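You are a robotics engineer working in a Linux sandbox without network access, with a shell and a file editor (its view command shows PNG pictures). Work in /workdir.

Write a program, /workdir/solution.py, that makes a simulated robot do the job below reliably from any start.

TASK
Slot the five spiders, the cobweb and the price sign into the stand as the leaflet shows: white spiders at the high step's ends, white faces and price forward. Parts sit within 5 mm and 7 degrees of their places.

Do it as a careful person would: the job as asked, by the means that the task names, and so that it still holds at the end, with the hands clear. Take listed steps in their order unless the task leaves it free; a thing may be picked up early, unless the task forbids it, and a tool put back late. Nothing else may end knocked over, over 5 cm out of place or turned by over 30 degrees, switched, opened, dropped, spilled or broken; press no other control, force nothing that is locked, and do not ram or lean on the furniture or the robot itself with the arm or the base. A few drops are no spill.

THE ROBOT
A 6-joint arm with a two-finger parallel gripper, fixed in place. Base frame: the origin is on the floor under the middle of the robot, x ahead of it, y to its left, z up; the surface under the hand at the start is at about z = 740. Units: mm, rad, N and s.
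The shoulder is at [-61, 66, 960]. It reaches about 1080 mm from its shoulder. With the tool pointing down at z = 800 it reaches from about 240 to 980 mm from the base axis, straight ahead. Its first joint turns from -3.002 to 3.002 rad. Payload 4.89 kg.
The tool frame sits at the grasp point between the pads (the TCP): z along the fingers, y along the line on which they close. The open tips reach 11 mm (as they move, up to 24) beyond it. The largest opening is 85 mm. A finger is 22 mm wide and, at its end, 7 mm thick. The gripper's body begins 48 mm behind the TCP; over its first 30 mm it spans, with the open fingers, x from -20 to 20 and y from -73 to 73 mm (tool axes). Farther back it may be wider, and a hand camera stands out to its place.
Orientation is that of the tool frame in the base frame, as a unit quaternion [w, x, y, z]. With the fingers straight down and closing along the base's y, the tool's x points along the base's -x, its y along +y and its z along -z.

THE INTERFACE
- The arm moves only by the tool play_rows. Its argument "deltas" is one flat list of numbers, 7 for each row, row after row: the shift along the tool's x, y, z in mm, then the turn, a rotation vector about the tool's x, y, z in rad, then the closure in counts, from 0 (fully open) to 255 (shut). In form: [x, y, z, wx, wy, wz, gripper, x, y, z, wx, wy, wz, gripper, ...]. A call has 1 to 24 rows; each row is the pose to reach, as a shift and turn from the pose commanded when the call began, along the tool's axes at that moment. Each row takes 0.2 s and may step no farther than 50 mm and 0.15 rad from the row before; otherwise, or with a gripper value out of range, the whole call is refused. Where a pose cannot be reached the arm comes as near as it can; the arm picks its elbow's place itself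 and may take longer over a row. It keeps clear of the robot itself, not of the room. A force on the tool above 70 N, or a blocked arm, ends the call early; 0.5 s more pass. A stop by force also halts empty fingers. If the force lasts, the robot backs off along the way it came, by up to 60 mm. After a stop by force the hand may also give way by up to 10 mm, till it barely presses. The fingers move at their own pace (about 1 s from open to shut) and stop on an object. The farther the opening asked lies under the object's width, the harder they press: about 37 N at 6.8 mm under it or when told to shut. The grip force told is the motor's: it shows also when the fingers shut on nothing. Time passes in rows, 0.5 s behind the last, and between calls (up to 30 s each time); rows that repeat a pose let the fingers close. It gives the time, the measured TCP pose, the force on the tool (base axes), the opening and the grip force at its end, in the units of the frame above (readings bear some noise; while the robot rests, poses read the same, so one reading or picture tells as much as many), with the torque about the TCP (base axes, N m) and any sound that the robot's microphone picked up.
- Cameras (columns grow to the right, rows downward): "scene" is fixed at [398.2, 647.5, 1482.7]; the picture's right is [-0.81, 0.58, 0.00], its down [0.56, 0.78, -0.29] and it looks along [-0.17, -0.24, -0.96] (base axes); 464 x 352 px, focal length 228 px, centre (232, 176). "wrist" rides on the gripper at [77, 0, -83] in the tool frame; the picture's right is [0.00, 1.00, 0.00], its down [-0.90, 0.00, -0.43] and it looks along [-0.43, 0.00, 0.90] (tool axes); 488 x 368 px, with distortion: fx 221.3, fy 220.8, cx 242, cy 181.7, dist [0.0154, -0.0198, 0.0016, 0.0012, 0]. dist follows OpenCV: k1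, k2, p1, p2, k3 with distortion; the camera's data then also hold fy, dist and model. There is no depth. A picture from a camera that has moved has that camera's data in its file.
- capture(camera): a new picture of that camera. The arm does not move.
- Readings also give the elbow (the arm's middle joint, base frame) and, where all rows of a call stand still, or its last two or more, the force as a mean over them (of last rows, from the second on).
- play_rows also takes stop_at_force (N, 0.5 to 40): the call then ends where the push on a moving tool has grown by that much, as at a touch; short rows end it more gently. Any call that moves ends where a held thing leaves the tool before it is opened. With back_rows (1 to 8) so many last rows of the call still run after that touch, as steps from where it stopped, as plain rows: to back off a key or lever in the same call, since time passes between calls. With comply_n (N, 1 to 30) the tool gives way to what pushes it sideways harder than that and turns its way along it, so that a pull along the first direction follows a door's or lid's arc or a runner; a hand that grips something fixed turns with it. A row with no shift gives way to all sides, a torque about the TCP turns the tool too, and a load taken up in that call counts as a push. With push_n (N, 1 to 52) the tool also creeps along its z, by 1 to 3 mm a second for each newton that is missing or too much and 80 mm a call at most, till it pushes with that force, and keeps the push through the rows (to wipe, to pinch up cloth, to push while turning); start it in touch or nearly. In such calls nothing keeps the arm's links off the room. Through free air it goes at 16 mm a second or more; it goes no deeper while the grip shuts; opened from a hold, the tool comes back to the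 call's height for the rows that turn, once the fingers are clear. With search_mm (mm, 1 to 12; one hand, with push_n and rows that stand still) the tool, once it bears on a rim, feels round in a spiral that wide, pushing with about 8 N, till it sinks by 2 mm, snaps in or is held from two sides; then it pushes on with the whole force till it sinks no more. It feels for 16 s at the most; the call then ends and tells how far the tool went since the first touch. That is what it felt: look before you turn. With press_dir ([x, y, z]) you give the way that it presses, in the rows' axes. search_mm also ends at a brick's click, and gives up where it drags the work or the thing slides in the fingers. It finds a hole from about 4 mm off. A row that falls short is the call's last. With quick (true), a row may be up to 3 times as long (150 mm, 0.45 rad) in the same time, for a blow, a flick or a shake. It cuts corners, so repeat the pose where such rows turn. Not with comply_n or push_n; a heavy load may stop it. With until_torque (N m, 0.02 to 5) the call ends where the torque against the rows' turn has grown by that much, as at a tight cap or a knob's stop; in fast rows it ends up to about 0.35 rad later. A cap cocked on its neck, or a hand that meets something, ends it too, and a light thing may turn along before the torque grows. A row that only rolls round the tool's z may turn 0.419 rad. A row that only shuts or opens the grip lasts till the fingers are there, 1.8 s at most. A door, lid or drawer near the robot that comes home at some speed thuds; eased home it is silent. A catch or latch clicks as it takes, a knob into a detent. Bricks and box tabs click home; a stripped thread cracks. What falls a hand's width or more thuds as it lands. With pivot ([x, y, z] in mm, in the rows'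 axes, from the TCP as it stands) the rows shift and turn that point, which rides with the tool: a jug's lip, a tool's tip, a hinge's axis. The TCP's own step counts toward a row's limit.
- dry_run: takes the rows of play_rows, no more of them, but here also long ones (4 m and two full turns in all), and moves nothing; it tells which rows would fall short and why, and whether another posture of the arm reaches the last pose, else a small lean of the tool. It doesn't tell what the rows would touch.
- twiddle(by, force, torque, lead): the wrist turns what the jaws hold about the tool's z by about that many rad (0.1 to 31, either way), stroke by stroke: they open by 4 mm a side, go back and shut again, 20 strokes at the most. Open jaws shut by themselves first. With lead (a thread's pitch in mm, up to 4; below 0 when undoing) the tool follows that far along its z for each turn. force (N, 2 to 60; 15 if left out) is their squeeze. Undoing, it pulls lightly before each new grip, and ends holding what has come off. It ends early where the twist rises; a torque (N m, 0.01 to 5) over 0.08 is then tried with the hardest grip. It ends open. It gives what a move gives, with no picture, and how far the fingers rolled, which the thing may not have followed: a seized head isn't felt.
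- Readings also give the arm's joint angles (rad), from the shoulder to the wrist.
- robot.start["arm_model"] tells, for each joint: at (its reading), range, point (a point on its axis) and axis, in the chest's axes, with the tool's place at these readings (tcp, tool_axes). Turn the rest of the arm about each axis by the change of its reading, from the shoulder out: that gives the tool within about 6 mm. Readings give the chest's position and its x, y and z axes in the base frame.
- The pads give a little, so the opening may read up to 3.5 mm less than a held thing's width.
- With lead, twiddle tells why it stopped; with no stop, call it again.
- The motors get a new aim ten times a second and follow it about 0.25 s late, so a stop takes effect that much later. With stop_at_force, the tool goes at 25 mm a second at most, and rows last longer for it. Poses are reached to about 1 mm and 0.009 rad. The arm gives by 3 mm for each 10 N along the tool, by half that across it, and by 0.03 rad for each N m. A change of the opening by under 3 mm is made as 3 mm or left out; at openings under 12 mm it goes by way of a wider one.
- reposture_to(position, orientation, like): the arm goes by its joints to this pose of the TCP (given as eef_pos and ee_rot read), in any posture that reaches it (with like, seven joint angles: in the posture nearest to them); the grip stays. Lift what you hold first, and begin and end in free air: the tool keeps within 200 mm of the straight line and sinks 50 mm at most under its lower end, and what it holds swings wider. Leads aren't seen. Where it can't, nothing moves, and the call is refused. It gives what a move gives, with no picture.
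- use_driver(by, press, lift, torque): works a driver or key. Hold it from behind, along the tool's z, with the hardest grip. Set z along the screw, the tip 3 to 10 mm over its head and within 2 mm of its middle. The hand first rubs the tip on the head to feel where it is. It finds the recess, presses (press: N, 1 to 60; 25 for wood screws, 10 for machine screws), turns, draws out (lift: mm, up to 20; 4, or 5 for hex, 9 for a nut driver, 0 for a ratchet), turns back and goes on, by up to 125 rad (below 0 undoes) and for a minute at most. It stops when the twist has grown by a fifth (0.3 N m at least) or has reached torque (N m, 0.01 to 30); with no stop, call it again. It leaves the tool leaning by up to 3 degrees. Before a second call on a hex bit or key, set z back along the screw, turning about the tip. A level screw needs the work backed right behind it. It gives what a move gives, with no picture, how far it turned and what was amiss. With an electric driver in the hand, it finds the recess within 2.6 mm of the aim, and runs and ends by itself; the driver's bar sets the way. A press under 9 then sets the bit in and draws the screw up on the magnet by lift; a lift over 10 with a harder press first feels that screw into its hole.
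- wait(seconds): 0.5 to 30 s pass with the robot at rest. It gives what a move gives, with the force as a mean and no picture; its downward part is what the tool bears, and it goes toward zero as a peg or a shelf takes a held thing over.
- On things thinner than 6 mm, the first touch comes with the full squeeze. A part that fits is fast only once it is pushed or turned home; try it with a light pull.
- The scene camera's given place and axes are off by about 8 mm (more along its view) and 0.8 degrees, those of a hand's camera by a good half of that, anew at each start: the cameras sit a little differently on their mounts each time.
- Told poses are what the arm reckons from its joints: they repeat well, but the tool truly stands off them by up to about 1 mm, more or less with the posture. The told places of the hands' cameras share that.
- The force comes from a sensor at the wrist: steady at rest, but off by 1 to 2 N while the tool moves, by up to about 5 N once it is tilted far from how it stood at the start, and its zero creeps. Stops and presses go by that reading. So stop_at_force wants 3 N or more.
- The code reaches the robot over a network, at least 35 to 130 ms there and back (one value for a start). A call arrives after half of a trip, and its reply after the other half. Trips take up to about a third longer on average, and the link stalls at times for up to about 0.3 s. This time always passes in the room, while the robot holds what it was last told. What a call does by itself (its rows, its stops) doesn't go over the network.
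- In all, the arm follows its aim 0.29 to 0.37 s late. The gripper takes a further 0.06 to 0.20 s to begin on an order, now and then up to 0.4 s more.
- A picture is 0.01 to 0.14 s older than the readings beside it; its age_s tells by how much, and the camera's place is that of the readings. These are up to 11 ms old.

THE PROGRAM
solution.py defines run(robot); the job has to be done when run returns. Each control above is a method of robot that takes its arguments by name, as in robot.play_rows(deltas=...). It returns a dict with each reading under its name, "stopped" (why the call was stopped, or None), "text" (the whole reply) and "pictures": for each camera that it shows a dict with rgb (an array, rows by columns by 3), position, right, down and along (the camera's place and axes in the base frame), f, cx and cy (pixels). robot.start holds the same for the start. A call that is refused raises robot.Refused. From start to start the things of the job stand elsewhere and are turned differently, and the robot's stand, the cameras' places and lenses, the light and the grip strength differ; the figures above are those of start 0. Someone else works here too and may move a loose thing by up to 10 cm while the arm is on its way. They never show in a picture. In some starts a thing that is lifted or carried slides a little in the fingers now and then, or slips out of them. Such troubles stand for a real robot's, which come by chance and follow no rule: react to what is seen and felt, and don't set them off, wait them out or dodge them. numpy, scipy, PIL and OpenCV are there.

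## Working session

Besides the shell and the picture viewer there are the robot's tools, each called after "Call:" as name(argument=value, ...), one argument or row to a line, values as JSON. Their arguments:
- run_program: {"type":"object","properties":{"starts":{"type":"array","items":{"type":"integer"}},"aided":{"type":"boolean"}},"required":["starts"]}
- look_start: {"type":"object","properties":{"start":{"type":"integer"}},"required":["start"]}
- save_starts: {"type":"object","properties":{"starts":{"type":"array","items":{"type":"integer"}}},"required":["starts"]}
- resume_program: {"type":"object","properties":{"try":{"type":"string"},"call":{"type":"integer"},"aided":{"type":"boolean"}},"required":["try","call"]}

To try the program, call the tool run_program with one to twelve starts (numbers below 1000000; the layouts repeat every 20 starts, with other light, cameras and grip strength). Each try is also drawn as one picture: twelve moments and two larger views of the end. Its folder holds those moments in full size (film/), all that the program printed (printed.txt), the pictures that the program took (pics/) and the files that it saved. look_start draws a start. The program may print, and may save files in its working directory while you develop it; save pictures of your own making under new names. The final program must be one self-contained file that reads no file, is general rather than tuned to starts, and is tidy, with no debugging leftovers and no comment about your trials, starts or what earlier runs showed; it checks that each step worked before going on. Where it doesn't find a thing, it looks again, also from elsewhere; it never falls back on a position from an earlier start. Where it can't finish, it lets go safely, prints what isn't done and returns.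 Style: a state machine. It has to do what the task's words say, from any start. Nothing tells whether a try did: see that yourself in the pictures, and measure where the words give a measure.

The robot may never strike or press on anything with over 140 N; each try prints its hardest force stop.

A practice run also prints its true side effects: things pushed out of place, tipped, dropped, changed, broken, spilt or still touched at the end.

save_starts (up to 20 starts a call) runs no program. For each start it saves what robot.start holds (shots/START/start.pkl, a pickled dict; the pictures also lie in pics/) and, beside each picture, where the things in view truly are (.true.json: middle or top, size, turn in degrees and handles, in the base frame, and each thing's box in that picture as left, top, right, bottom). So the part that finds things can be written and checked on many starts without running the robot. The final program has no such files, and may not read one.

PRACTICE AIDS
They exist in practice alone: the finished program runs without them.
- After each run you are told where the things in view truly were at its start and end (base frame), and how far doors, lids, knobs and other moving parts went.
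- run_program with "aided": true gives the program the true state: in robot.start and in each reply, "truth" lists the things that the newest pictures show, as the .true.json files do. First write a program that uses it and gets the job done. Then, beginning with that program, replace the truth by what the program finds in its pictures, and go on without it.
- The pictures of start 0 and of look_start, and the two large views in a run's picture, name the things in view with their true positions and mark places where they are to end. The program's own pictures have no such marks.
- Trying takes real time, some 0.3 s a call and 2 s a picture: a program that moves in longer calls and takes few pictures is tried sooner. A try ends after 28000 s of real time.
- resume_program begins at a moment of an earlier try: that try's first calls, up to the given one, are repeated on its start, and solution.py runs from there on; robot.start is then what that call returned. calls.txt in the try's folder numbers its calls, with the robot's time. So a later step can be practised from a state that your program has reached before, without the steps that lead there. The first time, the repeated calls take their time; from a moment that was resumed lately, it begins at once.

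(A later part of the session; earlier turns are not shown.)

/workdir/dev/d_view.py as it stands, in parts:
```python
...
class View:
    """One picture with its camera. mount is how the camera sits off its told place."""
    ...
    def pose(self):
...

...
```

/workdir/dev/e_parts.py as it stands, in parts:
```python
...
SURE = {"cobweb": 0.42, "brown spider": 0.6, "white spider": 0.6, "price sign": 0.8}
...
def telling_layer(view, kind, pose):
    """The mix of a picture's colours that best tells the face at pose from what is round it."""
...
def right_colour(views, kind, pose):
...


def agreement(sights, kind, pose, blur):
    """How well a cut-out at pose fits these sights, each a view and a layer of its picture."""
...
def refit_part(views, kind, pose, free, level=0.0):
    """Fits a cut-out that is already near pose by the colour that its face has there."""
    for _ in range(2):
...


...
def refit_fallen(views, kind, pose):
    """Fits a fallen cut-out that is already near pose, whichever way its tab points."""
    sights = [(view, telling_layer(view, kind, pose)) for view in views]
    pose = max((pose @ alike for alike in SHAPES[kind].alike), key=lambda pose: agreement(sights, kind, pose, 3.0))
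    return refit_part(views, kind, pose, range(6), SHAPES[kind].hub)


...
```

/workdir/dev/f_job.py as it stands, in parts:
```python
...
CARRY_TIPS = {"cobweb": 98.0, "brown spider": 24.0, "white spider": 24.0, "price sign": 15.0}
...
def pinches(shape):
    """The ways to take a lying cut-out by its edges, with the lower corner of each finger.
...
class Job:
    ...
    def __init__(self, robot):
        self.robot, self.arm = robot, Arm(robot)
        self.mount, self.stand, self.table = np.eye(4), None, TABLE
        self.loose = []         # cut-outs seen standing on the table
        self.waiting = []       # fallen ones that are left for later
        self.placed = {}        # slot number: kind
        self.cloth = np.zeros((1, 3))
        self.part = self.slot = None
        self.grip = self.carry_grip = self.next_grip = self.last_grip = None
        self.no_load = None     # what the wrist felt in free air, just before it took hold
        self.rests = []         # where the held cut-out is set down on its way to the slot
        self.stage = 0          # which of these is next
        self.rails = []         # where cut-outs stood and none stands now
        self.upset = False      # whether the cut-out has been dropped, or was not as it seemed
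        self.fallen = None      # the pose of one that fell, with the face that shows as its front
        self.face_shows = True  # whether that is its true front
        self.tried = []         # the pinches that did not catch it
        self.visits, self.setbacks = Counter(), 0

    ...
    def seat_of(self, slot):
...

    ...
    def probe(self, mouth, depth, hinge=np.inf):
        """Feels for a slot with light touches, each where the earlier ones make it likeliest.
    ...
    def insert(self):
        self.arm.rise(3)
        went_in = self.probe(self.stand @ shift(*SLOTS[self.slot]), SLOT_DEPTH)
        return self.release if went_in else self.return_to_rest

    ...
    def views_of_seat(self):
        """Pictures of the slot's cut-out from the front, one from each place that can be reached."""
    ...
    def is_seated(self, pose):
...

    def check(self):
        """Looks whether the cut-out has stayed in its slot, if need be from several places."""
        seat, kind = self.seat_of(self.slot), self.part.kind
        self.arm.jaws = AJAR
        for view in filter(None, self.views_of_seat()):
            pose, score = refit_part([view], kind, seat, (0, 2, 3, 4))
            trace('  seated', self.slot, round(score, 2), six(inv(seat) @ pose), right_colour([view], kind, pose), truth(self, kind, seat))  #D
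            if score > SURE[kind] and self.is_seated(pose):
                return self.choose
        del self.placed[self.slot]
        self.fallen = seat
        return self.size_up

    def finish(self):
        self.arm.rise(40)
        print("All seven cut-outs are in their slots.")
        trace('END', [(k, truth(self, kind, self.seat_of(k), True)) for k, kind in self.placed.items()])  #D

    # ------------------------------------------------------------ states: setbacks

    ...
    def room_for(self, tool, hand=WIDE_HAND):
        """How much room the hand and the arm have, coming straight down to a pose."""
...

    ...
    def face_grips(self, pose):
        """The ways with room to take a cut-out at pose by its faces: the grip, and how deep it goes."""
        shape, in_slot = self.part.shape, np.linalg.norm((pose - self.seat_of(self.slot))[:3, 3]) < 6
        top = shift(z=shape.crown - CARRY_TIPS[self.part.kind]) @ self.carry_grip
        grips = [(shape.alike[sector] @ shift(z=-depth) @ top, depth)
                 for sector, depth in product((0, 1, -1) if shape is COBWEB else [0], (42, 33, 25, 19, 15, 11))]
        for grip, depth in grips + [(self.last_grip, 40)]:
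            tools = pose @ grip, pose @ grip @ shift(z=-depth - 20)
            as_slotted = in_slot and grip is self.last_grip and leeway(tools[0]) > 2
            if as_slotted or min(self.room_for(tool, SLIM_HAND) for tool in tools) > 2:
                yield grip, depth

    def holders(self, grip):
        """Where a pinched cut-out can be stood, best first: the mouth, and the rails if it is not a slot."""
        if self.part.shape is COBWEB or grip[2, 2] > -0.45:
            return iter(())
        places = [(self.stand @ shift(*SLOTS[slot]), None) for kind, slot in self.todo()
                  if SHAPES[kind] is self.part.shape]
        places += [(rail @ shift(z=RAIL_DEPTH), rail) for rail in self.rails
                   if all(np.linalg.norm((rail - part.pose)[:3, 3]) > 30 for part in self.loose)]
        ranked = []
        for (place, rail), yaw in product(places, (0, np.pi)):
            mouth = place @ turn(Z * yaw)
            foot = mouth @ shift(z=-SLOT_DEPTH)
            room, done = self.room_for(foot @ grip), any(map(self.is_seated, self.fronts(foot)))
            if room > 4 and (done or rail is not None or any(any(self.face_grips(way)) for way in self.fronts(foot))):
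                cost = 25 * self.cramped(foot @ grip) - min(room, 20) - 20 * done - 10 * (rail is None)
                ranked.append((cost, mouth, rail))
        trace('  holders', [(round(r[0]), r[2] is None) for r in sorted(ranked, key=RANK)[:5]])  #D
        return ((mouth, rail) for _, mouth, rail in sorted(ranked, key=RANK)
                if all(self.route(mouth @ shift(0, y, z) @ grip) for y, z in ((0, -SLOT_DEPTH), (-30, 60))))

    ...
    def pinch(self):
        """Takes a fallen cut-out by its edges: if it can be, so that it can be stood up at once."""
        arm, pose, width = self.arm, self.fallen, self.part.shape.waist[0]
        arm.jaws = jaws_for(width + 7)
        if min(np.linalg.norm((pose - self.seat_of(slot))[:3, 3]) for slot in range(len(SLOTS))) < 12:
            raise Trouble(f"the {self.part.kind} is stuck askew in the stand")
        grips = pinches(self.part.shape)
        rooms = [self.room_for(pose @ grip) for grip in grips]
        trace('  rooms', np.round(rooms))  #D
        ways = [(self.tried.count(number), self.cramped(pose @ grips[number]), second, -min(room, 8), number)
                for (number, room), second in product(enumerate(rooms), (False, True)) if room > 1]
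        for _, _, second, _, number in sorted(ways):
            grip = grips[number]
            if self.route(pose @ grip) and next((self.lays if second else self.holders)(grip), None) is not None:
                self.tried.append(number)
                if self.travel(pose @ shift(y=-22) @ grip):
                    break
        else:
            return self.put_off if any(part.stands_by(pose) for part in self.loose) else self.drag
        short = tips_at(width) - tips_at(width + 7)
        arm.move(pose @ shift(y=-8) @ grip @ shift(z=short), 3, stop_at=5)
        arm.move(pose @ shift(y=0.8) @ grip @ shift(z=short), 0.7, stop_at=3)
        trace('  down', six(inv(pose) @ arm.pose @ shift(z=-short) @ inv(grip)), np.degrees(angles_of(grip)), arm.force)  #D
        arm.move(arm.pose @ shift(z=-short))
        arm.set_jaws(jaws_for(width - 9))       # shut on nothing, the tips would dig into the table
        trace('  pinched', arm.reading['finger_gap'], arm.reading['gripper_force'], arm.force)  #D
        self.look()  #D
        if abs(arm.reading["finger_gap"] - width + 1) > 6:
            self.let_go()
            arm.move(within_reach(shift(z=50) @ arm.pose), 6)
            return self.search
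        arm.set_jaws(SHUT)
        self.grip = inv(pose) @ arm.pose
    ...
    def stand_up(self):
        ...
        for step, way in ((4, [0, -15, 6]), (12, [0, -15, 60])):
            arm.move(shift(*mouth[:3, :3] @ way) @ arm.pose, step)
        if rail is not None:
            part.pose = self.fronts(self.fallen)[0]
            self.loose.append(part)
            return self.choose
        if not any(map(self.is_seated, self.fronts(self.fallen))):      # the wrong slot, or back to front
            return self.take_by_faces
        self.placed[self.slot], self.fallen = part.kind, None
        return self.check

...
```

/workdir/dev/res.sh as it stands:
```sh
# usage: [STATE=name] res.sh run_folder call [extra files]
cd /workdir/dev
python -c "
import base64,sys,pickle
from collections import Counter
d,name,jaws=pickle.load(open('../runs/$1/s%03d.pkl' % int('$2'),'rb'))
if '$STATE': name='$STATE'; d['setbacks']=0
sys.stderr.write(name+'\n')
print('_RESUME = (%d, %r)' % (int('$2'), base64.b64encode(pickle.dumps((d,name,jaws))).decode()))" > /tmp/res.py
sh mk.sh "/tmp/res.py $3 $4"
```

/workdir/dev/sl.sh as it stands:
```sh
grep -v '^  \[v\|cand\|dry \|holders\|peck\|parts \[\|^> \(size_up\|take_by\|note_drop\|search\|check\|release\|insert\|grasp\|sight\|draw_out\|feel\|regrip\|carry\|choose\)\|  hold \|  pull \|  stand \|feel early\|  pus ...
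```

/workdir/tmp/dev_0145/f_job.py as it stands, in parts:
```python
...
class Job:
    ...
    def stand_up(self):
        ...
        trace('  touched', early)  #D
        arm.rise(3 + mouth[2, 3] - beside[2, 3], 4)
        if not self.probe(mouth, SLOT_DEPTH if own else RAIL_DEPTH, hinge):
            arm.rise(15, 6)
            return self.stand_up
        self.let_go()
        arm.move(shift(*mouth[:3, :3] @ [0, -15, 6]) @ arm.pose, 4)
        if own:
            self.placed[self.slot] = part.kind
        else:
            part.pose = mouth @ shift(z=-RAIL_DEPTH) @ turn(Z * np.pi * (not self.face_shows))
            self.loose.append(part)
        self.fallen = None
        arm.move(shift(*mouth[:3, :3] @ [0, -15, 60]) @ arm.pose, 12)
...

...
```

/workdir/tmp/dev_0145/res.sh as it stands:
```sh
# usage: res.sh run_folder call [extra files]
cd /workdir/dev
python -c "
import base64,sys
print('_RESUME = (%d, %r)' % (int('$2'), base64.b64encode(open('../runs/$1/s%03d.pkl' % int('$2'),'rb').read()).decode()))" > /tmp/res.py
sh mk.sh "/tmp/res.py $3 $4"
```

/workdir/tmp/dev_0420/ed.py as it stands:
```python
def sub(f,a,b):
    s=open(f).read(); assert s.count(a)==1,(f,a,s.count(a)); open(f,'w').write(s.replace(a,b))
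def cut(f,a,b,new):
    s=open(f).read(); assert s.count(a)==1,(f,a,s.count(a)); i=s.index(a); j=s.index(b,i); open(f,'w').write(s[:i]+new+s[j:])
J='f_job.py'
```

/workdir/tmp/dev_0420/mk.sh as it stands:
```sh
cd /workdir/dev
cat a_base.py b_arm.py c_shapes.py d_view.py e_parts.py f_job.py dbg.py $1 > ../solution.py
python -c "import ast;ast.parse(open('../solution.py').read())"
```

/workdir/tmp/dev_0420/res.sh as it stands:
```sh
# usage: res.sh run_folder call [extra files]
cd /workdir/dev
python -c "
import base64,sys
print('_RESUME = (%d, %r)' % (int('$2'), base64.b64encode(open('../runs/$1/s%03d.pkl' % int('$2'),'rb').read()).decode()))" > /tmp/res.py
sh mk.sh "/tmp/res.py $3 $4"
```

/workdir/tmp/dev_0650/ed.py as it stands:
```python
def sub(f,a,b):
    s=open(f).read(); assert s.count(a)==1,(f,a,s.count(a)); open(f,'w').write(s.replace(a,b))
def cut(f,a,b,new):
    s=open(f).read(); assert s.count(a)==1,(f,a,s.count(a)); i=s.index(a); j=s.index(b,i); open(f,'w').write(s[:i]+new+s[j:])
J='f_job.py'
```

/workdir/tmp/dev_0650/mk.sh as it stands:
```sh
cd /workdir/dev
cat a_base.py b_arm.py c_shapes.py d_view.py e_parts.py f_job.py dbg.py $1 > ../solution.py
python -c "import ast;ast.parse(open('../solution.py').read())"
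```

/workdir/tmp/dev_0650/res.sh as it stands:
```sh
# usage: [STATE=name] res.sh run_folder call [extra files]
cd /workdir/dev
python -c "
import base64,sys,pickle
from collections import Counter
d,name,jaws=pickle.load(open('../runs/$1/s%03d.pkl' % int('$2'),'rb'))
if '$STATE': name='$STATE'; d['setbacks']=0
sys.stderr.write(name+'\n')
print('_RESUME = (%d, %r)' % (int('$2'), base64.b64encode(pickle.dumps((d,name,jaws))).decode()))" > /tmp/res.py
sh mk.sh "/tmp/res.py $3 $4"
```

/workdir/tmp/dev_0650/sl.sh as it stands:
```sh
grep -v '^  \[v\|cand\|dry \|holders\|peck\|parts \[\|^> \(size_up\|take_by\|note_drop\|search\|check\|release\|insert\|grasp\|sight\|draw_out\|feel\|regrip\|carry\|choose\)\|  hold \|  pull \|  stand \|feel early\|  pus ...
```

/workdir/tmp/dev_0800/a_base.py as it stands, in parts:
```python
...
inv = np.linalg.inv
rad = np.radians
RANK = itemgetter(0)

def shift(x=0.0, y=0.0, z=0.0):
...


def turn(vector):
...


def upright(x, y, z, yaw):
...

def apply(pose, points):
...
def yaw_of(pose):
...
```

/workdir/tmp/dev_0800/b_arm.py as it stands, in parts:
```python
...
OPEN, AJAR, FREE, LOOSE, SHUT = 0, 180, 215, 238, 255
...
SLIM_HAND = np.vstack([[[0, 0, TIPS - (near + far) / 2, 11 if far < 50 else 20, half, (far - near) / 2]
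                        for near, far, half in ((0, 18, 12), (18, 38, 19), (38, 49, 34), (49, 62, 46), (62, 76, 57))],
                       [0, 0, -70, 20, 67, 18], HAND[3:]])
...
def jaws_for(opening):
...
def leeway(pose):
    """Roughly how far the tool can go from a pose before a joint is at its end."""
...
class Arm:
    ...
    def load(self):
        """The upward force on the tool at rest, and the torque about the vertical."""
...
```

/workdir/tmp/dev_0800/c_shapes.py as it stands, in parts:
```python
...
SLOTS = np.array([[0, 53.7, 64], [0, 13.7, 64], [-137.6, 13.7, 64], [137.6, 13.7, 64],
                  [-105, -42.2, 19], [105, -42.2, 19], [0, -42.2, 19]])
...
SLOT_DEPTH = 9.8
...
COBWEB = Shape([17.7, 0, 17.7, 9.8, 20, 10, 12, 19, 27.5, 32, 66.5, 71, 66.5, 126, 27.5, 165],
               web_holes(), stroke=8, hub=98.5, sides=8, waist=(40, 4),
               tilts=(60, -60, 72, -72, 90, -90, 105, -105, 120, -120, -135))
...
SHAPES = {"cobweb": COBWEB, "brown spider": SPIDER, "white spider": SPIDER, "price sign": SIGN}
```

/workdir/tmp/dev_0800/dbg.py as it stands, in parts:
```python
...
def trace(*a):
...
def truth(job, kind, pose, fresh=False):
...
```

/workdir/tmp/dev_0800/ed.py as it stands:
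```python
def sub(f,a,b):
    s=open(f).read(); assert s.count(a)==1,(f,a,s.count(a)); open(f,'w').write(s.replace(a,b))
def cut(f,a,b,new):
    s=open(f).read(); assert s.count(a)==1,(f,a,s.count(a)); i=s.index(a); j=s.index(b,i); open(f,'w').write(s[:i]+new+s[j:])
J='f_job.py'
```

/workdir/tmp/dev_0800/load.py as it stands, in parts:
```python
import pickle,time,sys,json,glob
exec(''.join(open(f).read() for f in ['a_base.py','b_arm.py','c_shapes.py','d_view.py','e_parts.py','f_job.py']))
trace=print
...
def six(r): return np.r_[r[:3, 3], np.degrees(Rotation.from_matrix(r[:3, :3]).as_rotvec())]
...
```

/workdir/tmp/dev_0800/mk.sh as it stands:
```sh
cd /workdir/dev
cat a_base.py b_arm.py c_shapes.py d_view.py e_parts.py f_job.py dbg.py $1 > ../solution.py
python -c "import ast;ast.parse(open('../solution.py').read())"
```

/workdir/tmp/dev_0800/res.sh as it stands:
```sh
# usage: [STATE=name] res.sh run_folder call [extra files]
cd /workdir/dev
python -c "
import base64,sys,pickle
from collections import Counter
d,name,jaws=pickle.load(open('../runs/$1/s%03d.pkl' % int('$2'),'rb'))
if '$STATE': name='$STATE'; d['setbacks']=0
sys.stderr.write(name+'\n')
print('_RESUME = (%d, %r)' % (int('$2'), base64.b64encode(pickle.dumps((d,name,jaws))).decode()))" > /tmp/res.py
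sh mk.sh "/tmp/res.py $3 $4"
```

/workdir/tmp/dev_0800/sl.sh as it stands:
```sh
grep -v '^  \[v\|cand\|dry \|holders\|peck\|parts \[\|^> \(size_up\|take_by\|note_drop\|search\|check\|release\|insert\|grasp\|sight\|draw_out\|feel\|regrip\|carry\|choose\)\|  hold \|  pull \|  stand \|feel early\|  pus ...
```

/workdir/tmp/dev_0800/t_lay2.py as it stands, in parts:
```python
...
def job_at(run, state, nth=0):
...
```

View /workdir/tmp/a.png

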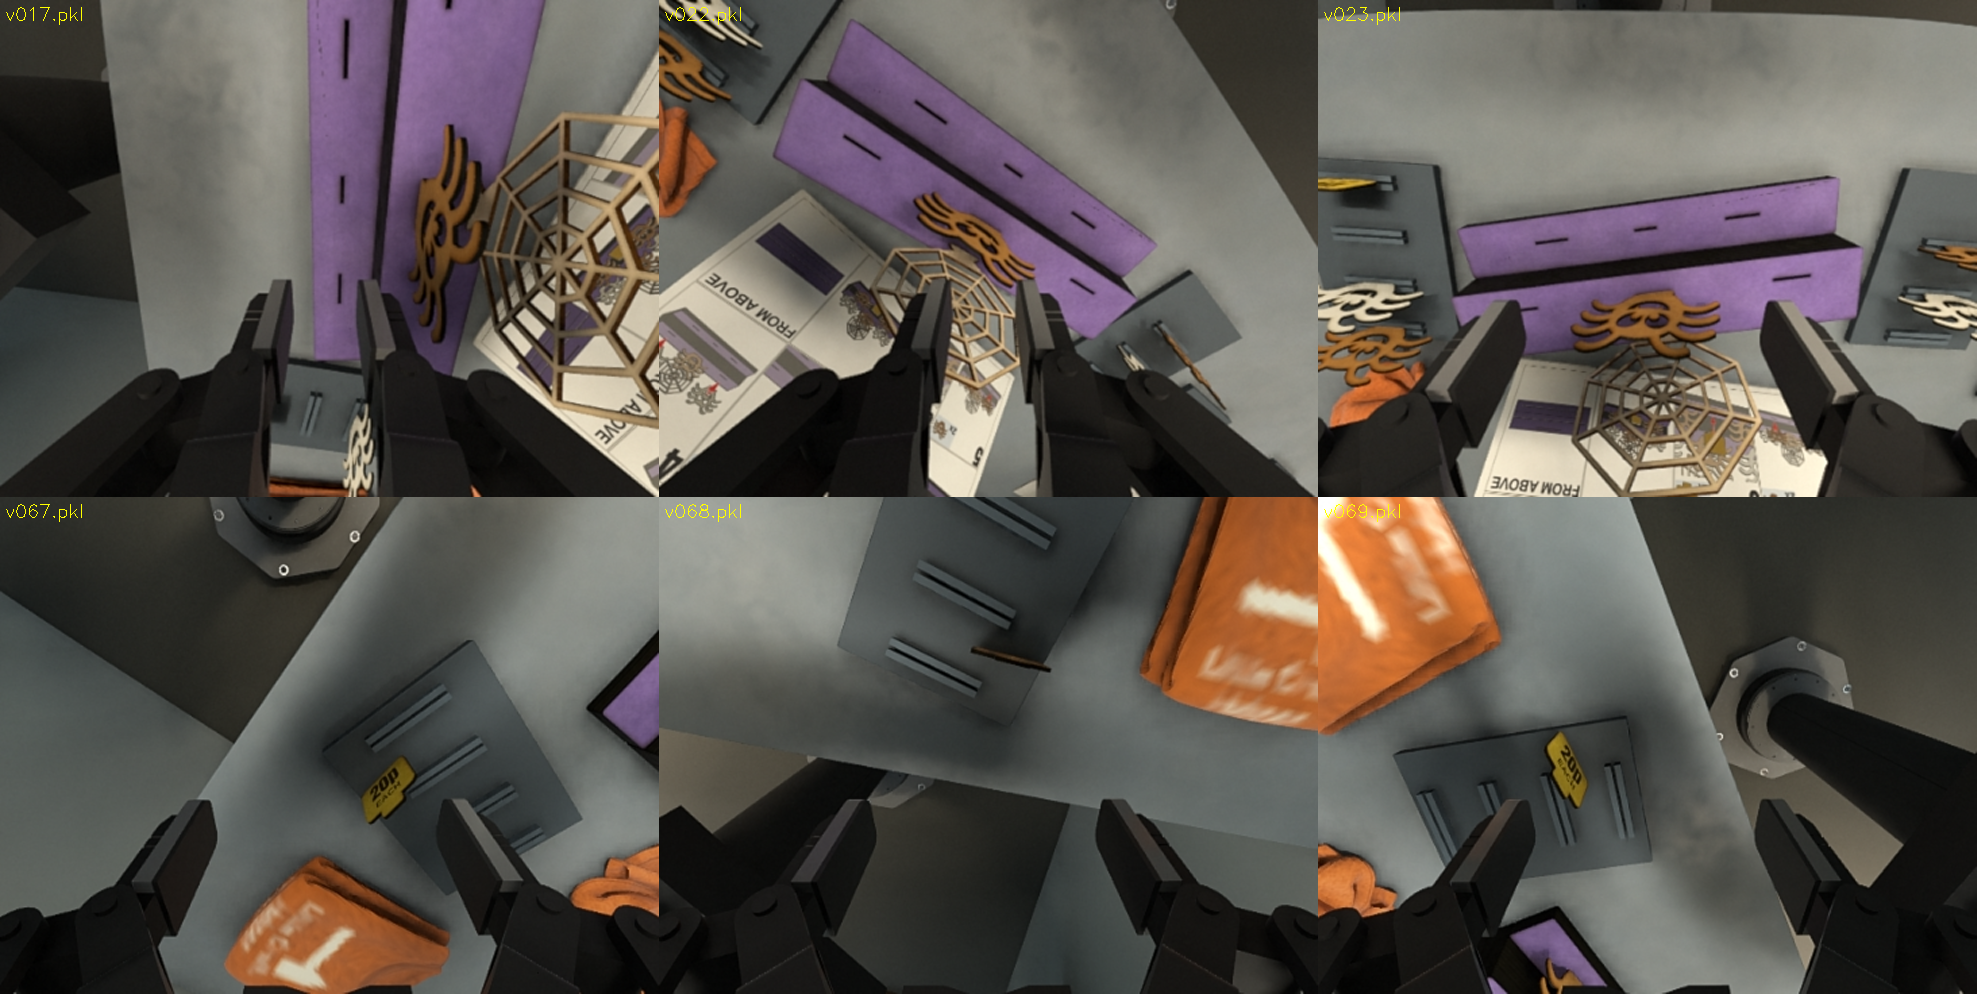

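```bash
cd /workdir/dev; sh mk.sh; cat > /tmp/q.py <<'E'
__name__='x'; exec(open('t_lay2.py').read())
import time
def V(run,n):
    D=pickle.load(open('../runs/%s/v%03d.pkl'%(run,n),'rb')); return View(D['pic'],D['mount'])
j=job_at('057_start224','size_up',-1)
ls=[i for i,l in enumerate([l for l in open('../runs/057_start224/log.txt') if l.startswith('> size_up')]) if l.split()[2]=='6']
j=job_at('057_start224','size_up',ls[0])
views=[V('057_start224',n) for n in (67,68,69)]; kind='price sign'; pose=j.fallen
sights=[(v,telling_layer(v,kind,pose)) for v in views]
for k in range(4):
    t=time.time(); p=pose@shift(z=33)@turn(Y*k*np.pi/2)@shift(z=-33)
    q,s=refit_part(views,kind,p,range(6),33); print(k,round(agreement(sights,kind,p,3.0),2),round(s,2),apply(q,Z*28.5).round(1),q[:3,2].round(2),round(time.time()-t,1))
j=job_at('057_start216','check',1); seat=j.seat_of(1); kind='brown spider'
for n in range(17,23):
    v=V('057_start216',n)
    for s in (1,-1):
        q,sc=refit_part([v],kind,seat@shift(-3.4*s,0,5.5)@turn(Y*0.26*s),(0,2,3,4)); print(n,s,round(sc,2),six(inv(seat)@q).round(1))
views=[V('057_start216',n) for n in (23,24,25)]
q,sc=refit_fallen(views,kind,seat@shift(-3.4,0,5.5)@turn(Y*0.26)); print(sc,six(inv(seat)@q).round(1))
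E
python /tmp/q.py
```

```text
0 0.85 0.85 [535.5  68.7 775.7] [-0.02 -0.    1.  ] 0.4
1 0.71 0.75 [534.4  70.  777.2] [ 0.68 -0.72  0.17] 0.5
2 0.83 0.88 [535.   68.3 782.1] [ 0.01  0.   -1.  ] 0.4
3 0.7 0.76 [536.   67.9 778.6] [-0.68  0.73 -0.06] 0.4
17 1 0.83 [-5.4  0.   8.7  1.9 14.8 -0.3]
17 -1 0.63 [ 9.7 -0.   8.9  2.7 -7.6  0.3]
18 1 0.93 [-3.7 -0.   9.1  2.7 15.2 -0.4]
18 -1 0.66 [12.5 -0.   6.2  1.7 -8.1  0.2]
19 1 0.9 [-3.6 -0.   7.   0.7 14.1 -0.1]
19 -1 0.67 [12.6 -0.   7.2  1.8 -8.2  0.2]
20 1 0.9 [-3.5 -0.   7.5  1.8 14.  -0.2]
20 -1 0.66 [12.9 -0.   6.7  2.  -8.1  0.3]
21 1 0.86 [-5.   0.   7.7  2.2 15.  -0.3]
21 -1 0.63 [11.  -0.   7.5  2.6 -7.3  0.3]
22 1 0.86 [-3.9  0.   8.7  2.3 14.8 -0.3]
22 -1 0.29 [  3.7  -0.    5.3  -1.2 -19.7  -0.2]
0.7543958040343669 [-4.6  1.8  4.5  1.3 15.5  0.3]
```

```bash
cd /workdir/dev; cat > /tmp/e.py <<'E'
from ed import *
sub('e_parts.py','''    pose = max((pose @ alike for alike in SHAPES[kind].alike), key=lambda pose: agreement(sights, kind, pose, 3.0))
    return refit_part(views, kind, pose, range(6), SHAPES[kind].hub)
''','''    poses = sorted((pose @ alike for alike in SHAPES[kind].alike), key=lambda pose: agreement(sights, kind, pose, 3.0))
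    return max((refit_part(views, kind, pose, range(6), SHAPES[kind].hub) for pose in poses[-2:]), key=SCORE)
''')
sub('a_base.py','RANK = itemgetter(0)','RANK, SCORE = itemgetter(0), itemgetter(1)')
cut(J,'''        seat, kind = self.seat_of(self.slot), self.part.kind
        self.arm.jaws = AJAR''','''    def finish''','''        seat, kind = self.seat_of(self.slot), self.part.kind
        self.arm.jaws, self.fallen = AJAR, None
        cocked = [seat @ shift(-3.5 * side, 0, 6) @ turn(Y * 0.25 * side) for side in (1, -1)]     # a corner on the rim
        best = seat, SURE[kind]
        for view in filter(None, self.views_of_seat()):
            for guess in seat, *cocked:
                pose, score = refit_part([view], kind, guess, (0, 2, 3, 4))
                trace('  seated', self.slot, round(score, 2), six(inv(seat) @ pose), right_colour([view], kind, pose), truth(self, kind, seat))  #D
                if score > max(SURE[kind], best[1] - 0.15) and self.is_seated(pose):
                    return self.choose
                best = max(best, (pose, score), key=SCORE)
        del self.placed[self.slot]
        self.fallen = best[0]
        self.aside[self.slot] += np.clip(10 * (inv(seat) @ self.fallen)[0, 2], -1, 1)
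        return self.size_up

''')
sub(J,'''        self.placed = {}        # slot number: kind
''','''        self.placed = {}        # slot number: kind
        self.aside = np.zeros(len(SLOTS))       # how far to aim along each slot, after a tab has caught on its end
''')
sub(J,'''self.probe(self.stand @ shift(*SLOTS[self.slot]), SLOT_DEPTH)''','''self.probe(self.stand @ shift(*SLOTS[self.slot] + X * self.aside[self.slot]), SLOT_DEPTH)''')
cut(J,'''        shape, in_slot = self.part.shape''','''    def holders''','''        shape, seat = self.part.shape, self.seat_of(self.slot)
        if np.linalg.norm((pose - seat)[:3, 3]) < 13:       # in its slot: as it was put there
            tool = upright(*seat[:3, 3], yaw_of(pose)) @ self.last_grip
            if leeway(tool) > 2:
                yield inv(pose) @ tool, 40
        top = shift(z=shape.crown - CARRY_TIPS[self.part.kind]) @ self.carry_grip
        grips = [(shape.alike[sector] @ shift(z=-depth) @ top, depth)
                 for sector, depth in product((0, 1, -1) if shape is COBWEB else [0], (42, 33, 25, 19, 15, 11))]
        for grip, depth in grips + [(self.last_grip, 40)]:
            if min(self.room_for(pose @ grip @ shift(z=-back), SLIM_HAND) for back in (0, depth + 20)) > 2:
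                yield grip, depth

''')
sub(J,'''        self.placed[self.slot], self.fallen = part.kind, None
        return self.check''','''        self.placed[self.slot] = part.kind
        return self.check''')
E
PYTHONPATH=. python /tmp/e.py; sh res.sh 057_start216 115
```

```text
check
```

Call:
resume_program(
  try="057_start216",
  call=115,
  aided=true,
)

```text
start 216: the program ran to its end; ended at 668 s after 285 calls; force stops 0; side effects: none; picture: runs/058_start216/film.png
truly, at the start (base frame, mm): stepped display stand middle [313.0, 383.0, 772.0], turned -36.0 degrees; brown display spider middle [52.0, 608.0, 803.0], turned -48.0 degrees; brown display spider middle [513.0, 141.0, 803.0], turned -48.0 degrees; brown display spider middle [602.0, 220.0, 803.0], turned -48.0 degrees; white display spider middle [97.0, 648.0, 803.0], turned -48.0 degrees; white display spider middle [557.0, 180.0, 803.0], turned -48.0 degrees; cobweb cutout middle [140.0, 687.0, 836.0], turned -48.0 degrees; price sign middle [468.0, 101.0, 782.0], turned -48.0 degrees; spider and cobweb board middle [75.0, 628.0, 751.0], turned -48.0 degrees; dust cap middle [-18.0, 774.0, 760.0], turned -45.0 degrees; spacer ring middle [-67.0, 824.0, 764.0], turned -45.0 degrees; focus lens middle [28.0, 820.0, 763.0], turned -45.0 degrees
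truly, at the end (base frame, mm): stepped display stand middle [313.0, 383.0, 772.0], turned -36.0 degrees; brown display spider middle [203.0, 412.0, 799.0], turned -36.0 degrees; brown display spider middle [322.0, 396.0, 844.0], turned -36.0 degrees; brown display spider middle [372.0, 288.0, 799.0], turned -36.0 degrees; white display spider middle [210.0, 476.0, 844.0], turned -36.0 degrees; white display spider middle [432.0, 313.0, 844.0], turned -36.0 degrees; cobweb cutout middle [347.0, 429.0, 877.0], turned -36.0 degrees; price sign middle [288.0, 350.0, 778.0], turned -36.0 degrees; spider and price board middle [535.0, 161.0, 751.0], turned -48.0 degrees; spider leaflet middle [486.0, 591.0, 873.0], turned -53.0 degrees; spider and cobweb board middle [75.0, 629.0, 751.0], turned -48.0 degrees
All seven cut-outs are in their slots.
```

```bash
cd /workdir/runs; grep -v "cand\|\[v0\|dry" 058_start216/log.txt | cut -c1-150 | sed -n '1,48p'; echo; W=130 sh ../dev/sl.sh 057_start212 | grep -v "^ rooms\|no route\|lays\|FELL" | sed -n '6,70p'
```

```text
> check 1 t 197.3 call 115
  seated 1 0.61 [11.55  0.27  8.14  2.53 -8.86 -0.32] True T [ 9.7 -1.5  3.8] yaw 0.4 tilt 92 h 130.0
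  seated 1 0.82 [-5.23  0.01  8.7   1.93 14.77 -0.24] True T [ 9.7 -1.5  3.8] yaw 0.4 tilt 92 h 130.0
  seated 1 0.62 [ 9.89 -0.02  8.84  2.73 -7.53  0.33] True T [ 9.7 -1.5  3.8] yaw 0.4 tilt 92 h 130.0
  seated 1 0.55 [ 9.86 -0.54 10.53  8.98  3.21 -0.11] True T [ 9.7 -1.5  3.8] yaw 0.4 tilt 92 h 130.0
  seated 1 0.93 [-3.84 -0.    8.73  2.73 15.21 -0.35] True T [ 9.7 -1.5  3.8] yaw 0.4 tilt 92 h 130.0
  seated 1 0.67 [12.32 -0.01  5.63  1.62 -8.16  0.19] True T [ 9.7 -1.5  3.8] yaw 0.4 tilt 92 h 130.0
  seated 1 0.54 [ 9.16 -0.65 11.07  7.99  2.4  -0.11] True T [ 9.7 -1.5  3.8] yaw 0.4 tilt 92 h 130.0
  seated 1 0.93 [-3.86 -0.01  9.93  2.81 15.16 -0.35] True T [ 9.7 -1.5  3.8] yaw 0.4 tilt 92 h 130.0
  seated 1 0.67 [12.49 -0.02  6.76  1.75 -8.07  0.19] True T [ 9.7 -1.5  3.8] yaw 0.4 tilt 92 h 130.0
  seated 1 0.57 [ 3.07 -0.38 10.39  5.94  3.23 -0.09] True T [ 9.7 -1.5  3.8] yaw 0.4 tilt 92 h 130.0
  seated 1 0.89 [-4.48  0.02  9.07  2.3  14.78 -0.29] True T [ 9.7 -1.5  3.8] yaw 0.4 tilt 92 h 130.0
  seated 1 0.66 [12.65  0.    6.84  1.96 -8.13  0.24] True T [ 9.7 -1.5  3.8] yaw 0.4 tilt 92 h 130.0
  seated 1 0.49 [-0.05 -0.33  9.43  5.01  2.72 -0.1 ] True T [ 9.7 -1.5  3.8] yaw 0.4 tilt 92 h 130.0
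  seated 1 0.85 [-5.19  0.03  7.92  2.27 15.02 -0.28] True T [ 9.7 -1.5  3.8] yaw 0.4 tilt 92 h 130.0
  seated 1 0.62 [10.88 -0.05  7.39  2.57 -7.24  0.31] True T [ 9.7 -1.5  3.8] yaw 0.4 tilt 92 h 130.0
  seated 1 0.78 [-3.8   0.19  9.54  1.95 14.92 -0.32] True T [ 9.7 -1.5  3.8] yaw 0.4 tilt 92 h 130.0
  seated 1 0.88 [-3.28  0.01  8.09  1.82 13.95 -0.23] True T [ 9.7 -1.5  3.8] yaw 0.4 tilt 92 h 130.0
  seated 1 0.29 [  4.5   -0.01   6.44  -0.95 -19.72  -0.12] True T [ 9.7 -1.5  3.8] yaw 0.4 tilt 92 h 130.0
> size_up 1 t 234.6 call 140
  close 0.78 [-1.06  0.68 -1.84 -0.6   0.52  0.53] tilt [92.21 15.87] middle [325.78 389.42 849.11]
> take_by_faces 1 t 258.6 call 153
  by faces 40 [ -0.6  -29.27  -2.13]
  hold 2.9 16.0 [-0.02  0.61  0.01  1.74  0.01  1.71] [-2.48 -0.34  2.23]
> draw_out 1 t 279.9 call 161
  pull -0.6 -0.02
> carry 1 t 282.8 call 163
  stand [-0.06 -0.14  0.    0.    0.    0.05] [4, 1, 6, 5]
> feel 1 t 290.4 call 168
  feel early 0.44 band None tips [42.33  0.   37.2 ] 
> regrip 1 t 298.5 call 170
  hold 2.9 15.5 [-0.   -0.46  0.   -0.    0.   -0.08] [ 0.04 -0.22  0.1 ]
> feel_again 1 t 304.7 call 174
  feel early -0.1 band 0.9 tips [-0.33  0.   38.09] T [ 1.1  0.4 -0. ] yaw 0.3 tilt 90 h 99.0
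> regrip 1 t 307.5 call 177
  hold 2.9 15.4 [-0.   -0.74  0.   -0.01  0.    0.06] [-2.54 -2.62  2.6 ]
> feel_again 1 t 314.1 call 181
  feel early -0.6 band None tips [45.07  0.   31.88] 
> feel 1 t 319.8 call 184
  feel early 0.19 band None tips [45.07  0.   32.07] 
> insert 1 t 322.3 call 185
  peck [ 0. -0.] [ 0.03 -0.12 -2.28] [ 0.6   0.19 -0.1 ]
  push [  0.09   0.31 -10.85] [-0.14  0.52  2.9 ]
> release 1 t 329.5 call 189
  released F [-1.94 -1.92  3.  ]
> check 1 t 333.6 call 191
  seated 1 0.85 [-0.31  0.    2.24 -0.16 -0.49  0.  ] True T [ 0.8  0.7 -0.2] yaw 0.3 tilt 90 h 99.0
> choose 1 t 338.0 call 195

 seated 0 0.75 [ 0.38 0.01 -0.08 0.22 -0.13 -0. ] True T [ 0. 0.5 -0.8] yaw -0.1 tilt 90 h 165.0
 chose brown spider [553.42 150.04] [95. 1.7 64. ] [35. 0. 30.] [ -0. -60. 0.] roll [ 1.32 -2.64 -2.59]
 seated 1 0.91 [-1.57 0. 0.57 -0.31 0.52 -0. ] True T [-0.3 0.6 -0.3] yaw -0.1 tilt 90 h 99.0
 chose white spider [610.47 166.75] [-137.6 1.7 64. ] [ 0. 0. 24.] [180. -0. 0.] roll [-1.79 0.39 0.39]
 seated 2 0.91 [0.14 0. 2.06 0.34 0.26 0. ] True T [-0.3 1. -0.3] yaw -0.1 tilt 90 h 99.0
 chose white spider [200.68 679.58] [137.6 1.7 64. ] [ 0. 0. 24.] [180. -0. 0.] roll [-0.98 0.66 0.66]
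 seated 3 0.93 [0.36 0. 0.24 0.02 0.11 0. ] True T [ 0.9 0.9 -0.3] yaw 0.1 tilt 90 h 99.0
 chose brown spider [151.01 646.85] [-105. -59. 19.] [27. 0. 56.] [180. -0. 0.] roll [-0.93 0.5 0.52]
 seated 4 0.86 [-0.17 0. -0.51 0.04 0.11 0. ] True T [ 0.4 0.3 -0.3] yaw -0.0 tilt 90 h 99.0
 chose brown spider [668.77 183.72] [105. -59. 19.] [-27. 0. 56.] [180. -0. 0.] roll [-1.77 0.71 0.68]
DROP brown spider carry 465.9 moved [-343.11 252.24 229.99]
 close 0.96 [ 0.13 0.15 -0.12 0.25 -0.01 -0.17] tilt [65.28 34.75] middle [343.86 431.68 806.37]
> pinch 5 t 520.4 call 302
 down [-0.02 -0.46 0.3 -0.19 -0.31 0.18] [-90. -60. 0.] [-3.9 2.4 1.4]
 pinched 66.8 18.3 [-3.8 2.4 2.7]
> stand_up 5 t 544.0 call 318
DROP brown spider stand_up 552.4 moved [-390.81 276.01 143.58]
 close 0.94 [-0.21 0.15 -0.14 0.14 0.05 0.11] tilt [71.94 72.3 ] middle [270.93 414.96 824.69]
> pinch 5 t 608.8 call 349
 down [-0.32 0.41 0.75 -0.02 0.12 0. ] [-90. -60. 0.] [-5.7 1.8 -1.3]
DROP brown spider pinch 638.8 moved [-351.97 242.57 56.35]
 close 0.95 [-0.11 0.03 0.22 -0.12 0.04 0.39] tilt [69.88 89.54] middle [260.09 409.87 820.72]
> pinch 5 t 690.8 call 406
 down [ 0.61 1.17 -0.3 -0.29 -0.1 -0.41] [90. 60. 0.] [-6.1 1.2 -1.2]
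 pinched 66.8 17.3 [-5.6 0. -1.6]
> lay_down 5 t 724.4 call 456
 propped [ 0.04 -1.54 0.14 -0.2 0.06 -0.18] [-1.8 0.8 -0.4] T [ 1.1 0.1 -0.6] yaw -1.0 tilt 3 h 10.0
 close 0.98 [ 0.14 -0.02 -0.18 -0.12 -0.02 0.06] tilt [ 0.3 89.72] middle [366.52 579. 740.6 ]
> pinch 5 t 810.5 call 501
 down [-0.44 -1. 0.44 -0.21 0.15 0.2 ] [90. 45. 0.] [-2.9 0.5 -0.6]
 pinched 66.8 18.1 [-3. 0. -1.1]
> stand_up 5 t 830.3 call 514
DROP brown spider stand_up 846.9 moved [-371.85 313.63 172.88]
 close 0.98 [ 0.1 0.99 0.03 0.13 0.02 -0.03] tilt [ 9.72 95.35] middle [244.18 521.48 751.28]
> pinch 5 t 902.7 call 546
 down [ 0.05 -0.16 0.57 -0.2 0.21 -0.06] [90. 45. 0.] [-3.8 0.3 -0.8]
 pinched 67.2 17.7 [-4.4 1.2 0.9]
> stand_up 5 t 923.7 call 559
DROP brown spider stand_up 938.1 moved [-415.44 314.21 184.81]
 close 0.98 [-0.21 0.34 0.1 -0.04 0.04 0.17] tilt [19.46 73.22] middle [320.97 487.1 759.28]
> pinch 5 t 991.5 call 591
 down [ 0.62 0.26 0.2 -0.02 0.03 -0.2 ] [90. 53. 0.] [ 1.6 -0.2 3.3]
 pinched 67.2 18.1 [1.6 0.7 3.2]
> lay_down 5 t 1027.5 call 617
DROP brown spider lay_down 1052.1 moved [-254.18 380.2 119.78]
 close 0.98 [-0.06 0.63 -0.05 0.1 -0.03 0.04] tilt [ 0.24 89.76] middle [373.99 576.44 740.57]
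> pinch 5 t 1109.1 call 661
 down [-0.11 -1.05 0.47 -0.23 -0.23 0.05] [90. 45. 0.] [-2.8 -0.1 -0.3]
 pinched 66.8 18.1 [-2.5 0.5 -1.1]
DROP brown spider pinch 1127.9 moved [-247.47 377.4 1.58]
 close 0.98 [-0.03 0.08 -0.18 0.25 -0.01 0. ] tilt [ 0.32 89.69] middle [373.96 576.5 740.71]
> pinch 5 t 1183.2 call 701
 down [ 0.04 -1.01 0.3 -0.2 -0.06 0.1 ] [90. 37. 0.] [-3.2 0.5 -0.6]
 pinched 66.8 19.7 [-2.8 0.6 0.5]
> stand_up 5 t 1202.7 call 714
 in hand True 0.72 [ 0.1 0. 0.38 -0. -0.76 -0. ] T [ 0.8 -0.8 -0. ] yaw 179.9 tilt 90 h 99.0 66.8
> stand_up 5 t 1265.9 call 760
DROP brown spider stand_up 1275.3 moved [-392.2 280.67 85.04]
 close 0.97 [ 0.03 0.22 -0.12 0.07 0.04 0.07] tilt [38.66 51.34] middle [268.18 433.69 790.22]
> pinch 5 t 1332.5 call 794
 down [-0.04 1. 0.7 0.43 -0.05 0.43] [90. 45. 0.] [1. 2.2 1.9]
 pinched 66.8 18.6 [0.1 2.7 3.3]
> stand_up 5 t 1361.8 call 812
DROP brown spider stand_up 1367.6 moved [-405.08 286.23 196.55]
 close 0.97 [-0.22 0.27 -0.02 -0.13 -0.02 0.11] tilt [ 0.3 90.26] middle [264.71 469.01 760.36]
```

```bash
cd /workdir/dev; sh res.sh 057_start224 523
```

```text
size_up
```

Call:
resume_program(
  try="057_start224",
  call=523,
  aided=true,
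)

```text
start 224: the program ran to its end; ended at 1380 s after 251 calls; force stops 0; side effects: none; picture: runs/059_start224/film.png
truly, at the start (base frame, mm): stepped display stand middle [395.0, 449.0, 772.0], turned -43.0 degrees; brown display spider middle [54.0, 630.0, 803.0], turned -46.0 degrees; brown display spider middle [532.0, 124.0, 803.0], turned -60.0 degrees; brown display spider middle [635.0, 185.0, 803.0], turned -60.0 degrees; white display spider middle [97.0, 671.0, 803.0], turned -46.0 degrees; white display spider middle [583.0, 154.0, 803.0], turned -60.0 degrees; cobweb cutout middle [139.0, 711.0, 836.0], turned -46.0 degrees; price sign middle [480.0, 93.0, 782.0], turned -60.0 degrees; spider and cobweb board middle [75.0, 650.0, 751.0], turned -46.0 degrees; dust cap middle [18.0, 810.0, 760.0], turned -45.0 degrees; spacer ring middle [-32.0, 859.0, 764.0], turned -45.0 degrees; focus lens middle [64.0, 856.0, 763.0], turned -45.0 degrees; lens parts board middle [39.0, 880.0, 751.0], turned -45.0 degrees; seal ring middle [14.0, 905.0, 763.0], turned -45.0 degrees
truly, at the end (base frame, mm): stepped display stand middle [395.0, 449.0, 772.0], turned -43.0 degrees; brown display spider middle [289.0, 489.0, 799.0], turned -43.0 degrees; brown display spider middle [444.0, 348.0, 799.0], turned -43.0 degrees; brown display spider middle [404.0, 459.0, 844.0], turned -43.0 degrees; white display spider middle [302.0, 553.0, 844.0], turned -43.0 degrees; white display spider middle [506.0, 367.0, 844.0], turned -43.0 degrees; cobweb cutout middle [432.0, 489.0, 877.0], turned -43.0 degrees; price sign middle [366.0, 419.0, 778.0], turned -43.0 degrees; spider and price board middle [557.0, 138.0, 751.0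], turned -60.0 degrees; spider leaflet middle [590.0, 656.0, 873.0], turned -35.0 degrees; spider and cobweb board middle [76.0, 651.0, 751.0], turned -46.0 degrees
feel: nothing was felt where the cut-out was to stand
carry: it slipped out of the fingers
All seven cut-outs are in their slots.
```

```bash
cd /workdir/runs; grep -v "cand\|\[v0\|dry\|holders" 059_start224/log.txt | cut -c1-170 | sed -n '1,34p'
```

```text
> size_up 6 t 896.0 call 523
  close 0.87 [   0.92   -1.85   64.67    1.51 -177.71   -3.75] tilt [ 90.5  179.45] middle [534.75  68.32 782.56]
> take_by_faces 6 t 923.1 call 537
> pinch 6 t 923.1 call 537
  rooms [-232. -257. -202. -274. -172. -172. -114. -114.  -39.  -90.   26.  -34.    1.]
  lays [-14, -14, -14, -14]
  down [  0.56 -20.72  -4.05  -0.51   1.19  -0.3 ] [ 90. 120.   0.] [ 0.2 -2.3 -1.4]
  pinched 49.2 0.6 [-0.2 -0.8 -1.7]
> search 6 t 965.5 call 562
  FELL 0.8 (array([533.3 ,  67.31, 770.63]), array([80.07,  9.94])) [] from [534.79  68.33 778.06]
> size_up 6 t 993.1 call 576
  close 0.9 [ -0.08  -4.98  66.42  -4.98 179.65   9.88] tilt [ 86.35 176.35] middle [533.58  67.24 780.4 ]
> take_by_faces 6 t 1021.8 call 589
> pinch 6 t 1021.8 call 589
  rooms [-219. -247. -187. -266. -155. -155.  -95.  -98.  -27.  -86.   27.  -27.    9.]
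  lays [-18, -17, -16, -16]
  down [ -0.44 -11.52  -0.92  -0.06  -0.26   0.11] [ -90. -135.    0.] [1.4 0.4 0.7]
  pinched 49.9 2.4 [0.3 2.6 6.9]
> search 6 t 1059.2 call 613
  FELL 0.8 (array([532.8 ,  66.93, 770.42]), array([79.89, 10.22])) [] from [533.79  67.44 775.91]
> size_up 6 t 1086.8 call 627
  close 0.9 [   0.47   -5.14   66.66    5.04 -178.82   -9.82] tilt [ 86.12 176.11] middle [533.2   66.87 780.45]
> take_by_faces 6 t 1116.0 call 640
> pinch 6 t 1116.0 call 640
  rooms [-219. -246. -186. -266. -154. -154.  -94.  -98.  -27.  -85.   27.  -26.   10.]
  lays [-14, -14, -14, -14]
  down [  0.59 -23.03  -2.55  -0.27  -0.64   0.25] [ 90. 120.   0.] [-1.  -1.3  6.4]
  pinched 50.4 3.1 [-3.4  1.1 11.4]
> search 6 t 1146.1 call 664
  FELL 0.8 (array([533.13,  67.1 , 771.  ]), array([79.4, 10.6])) [] from [533.41  67.09 775.96]
> size_up 6 t 1170.0 call 677
  close 0.89 [ 0.53  3.36  3.41  7.33 -1.3   4.08] tilt [86.71  3.36] middle [532.89  66.93 774.16]
> take_by_faces 6 t 1199.7 call 690
  by faces 42 [-0. -0.  0.]
```

```bash
cd /workdir/dev; cat > /tmp/e.py <<'E'
from ed import *
sub(J,'jaws_for(width - 9))       # shut','jaws_for(width - 10))      # shut')
sub(J,'''        grips = pinches(self.part.shape)
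        rooms =''','''        if len(self.tried) >= 3:
            self.tried = []
            return self.drag
        grips = pinches(self.part.shape)
        rooms =''')
E
PYTHONPATH=. python /tmp/e.py; sh mk.sh
```

```text
(no output)
```

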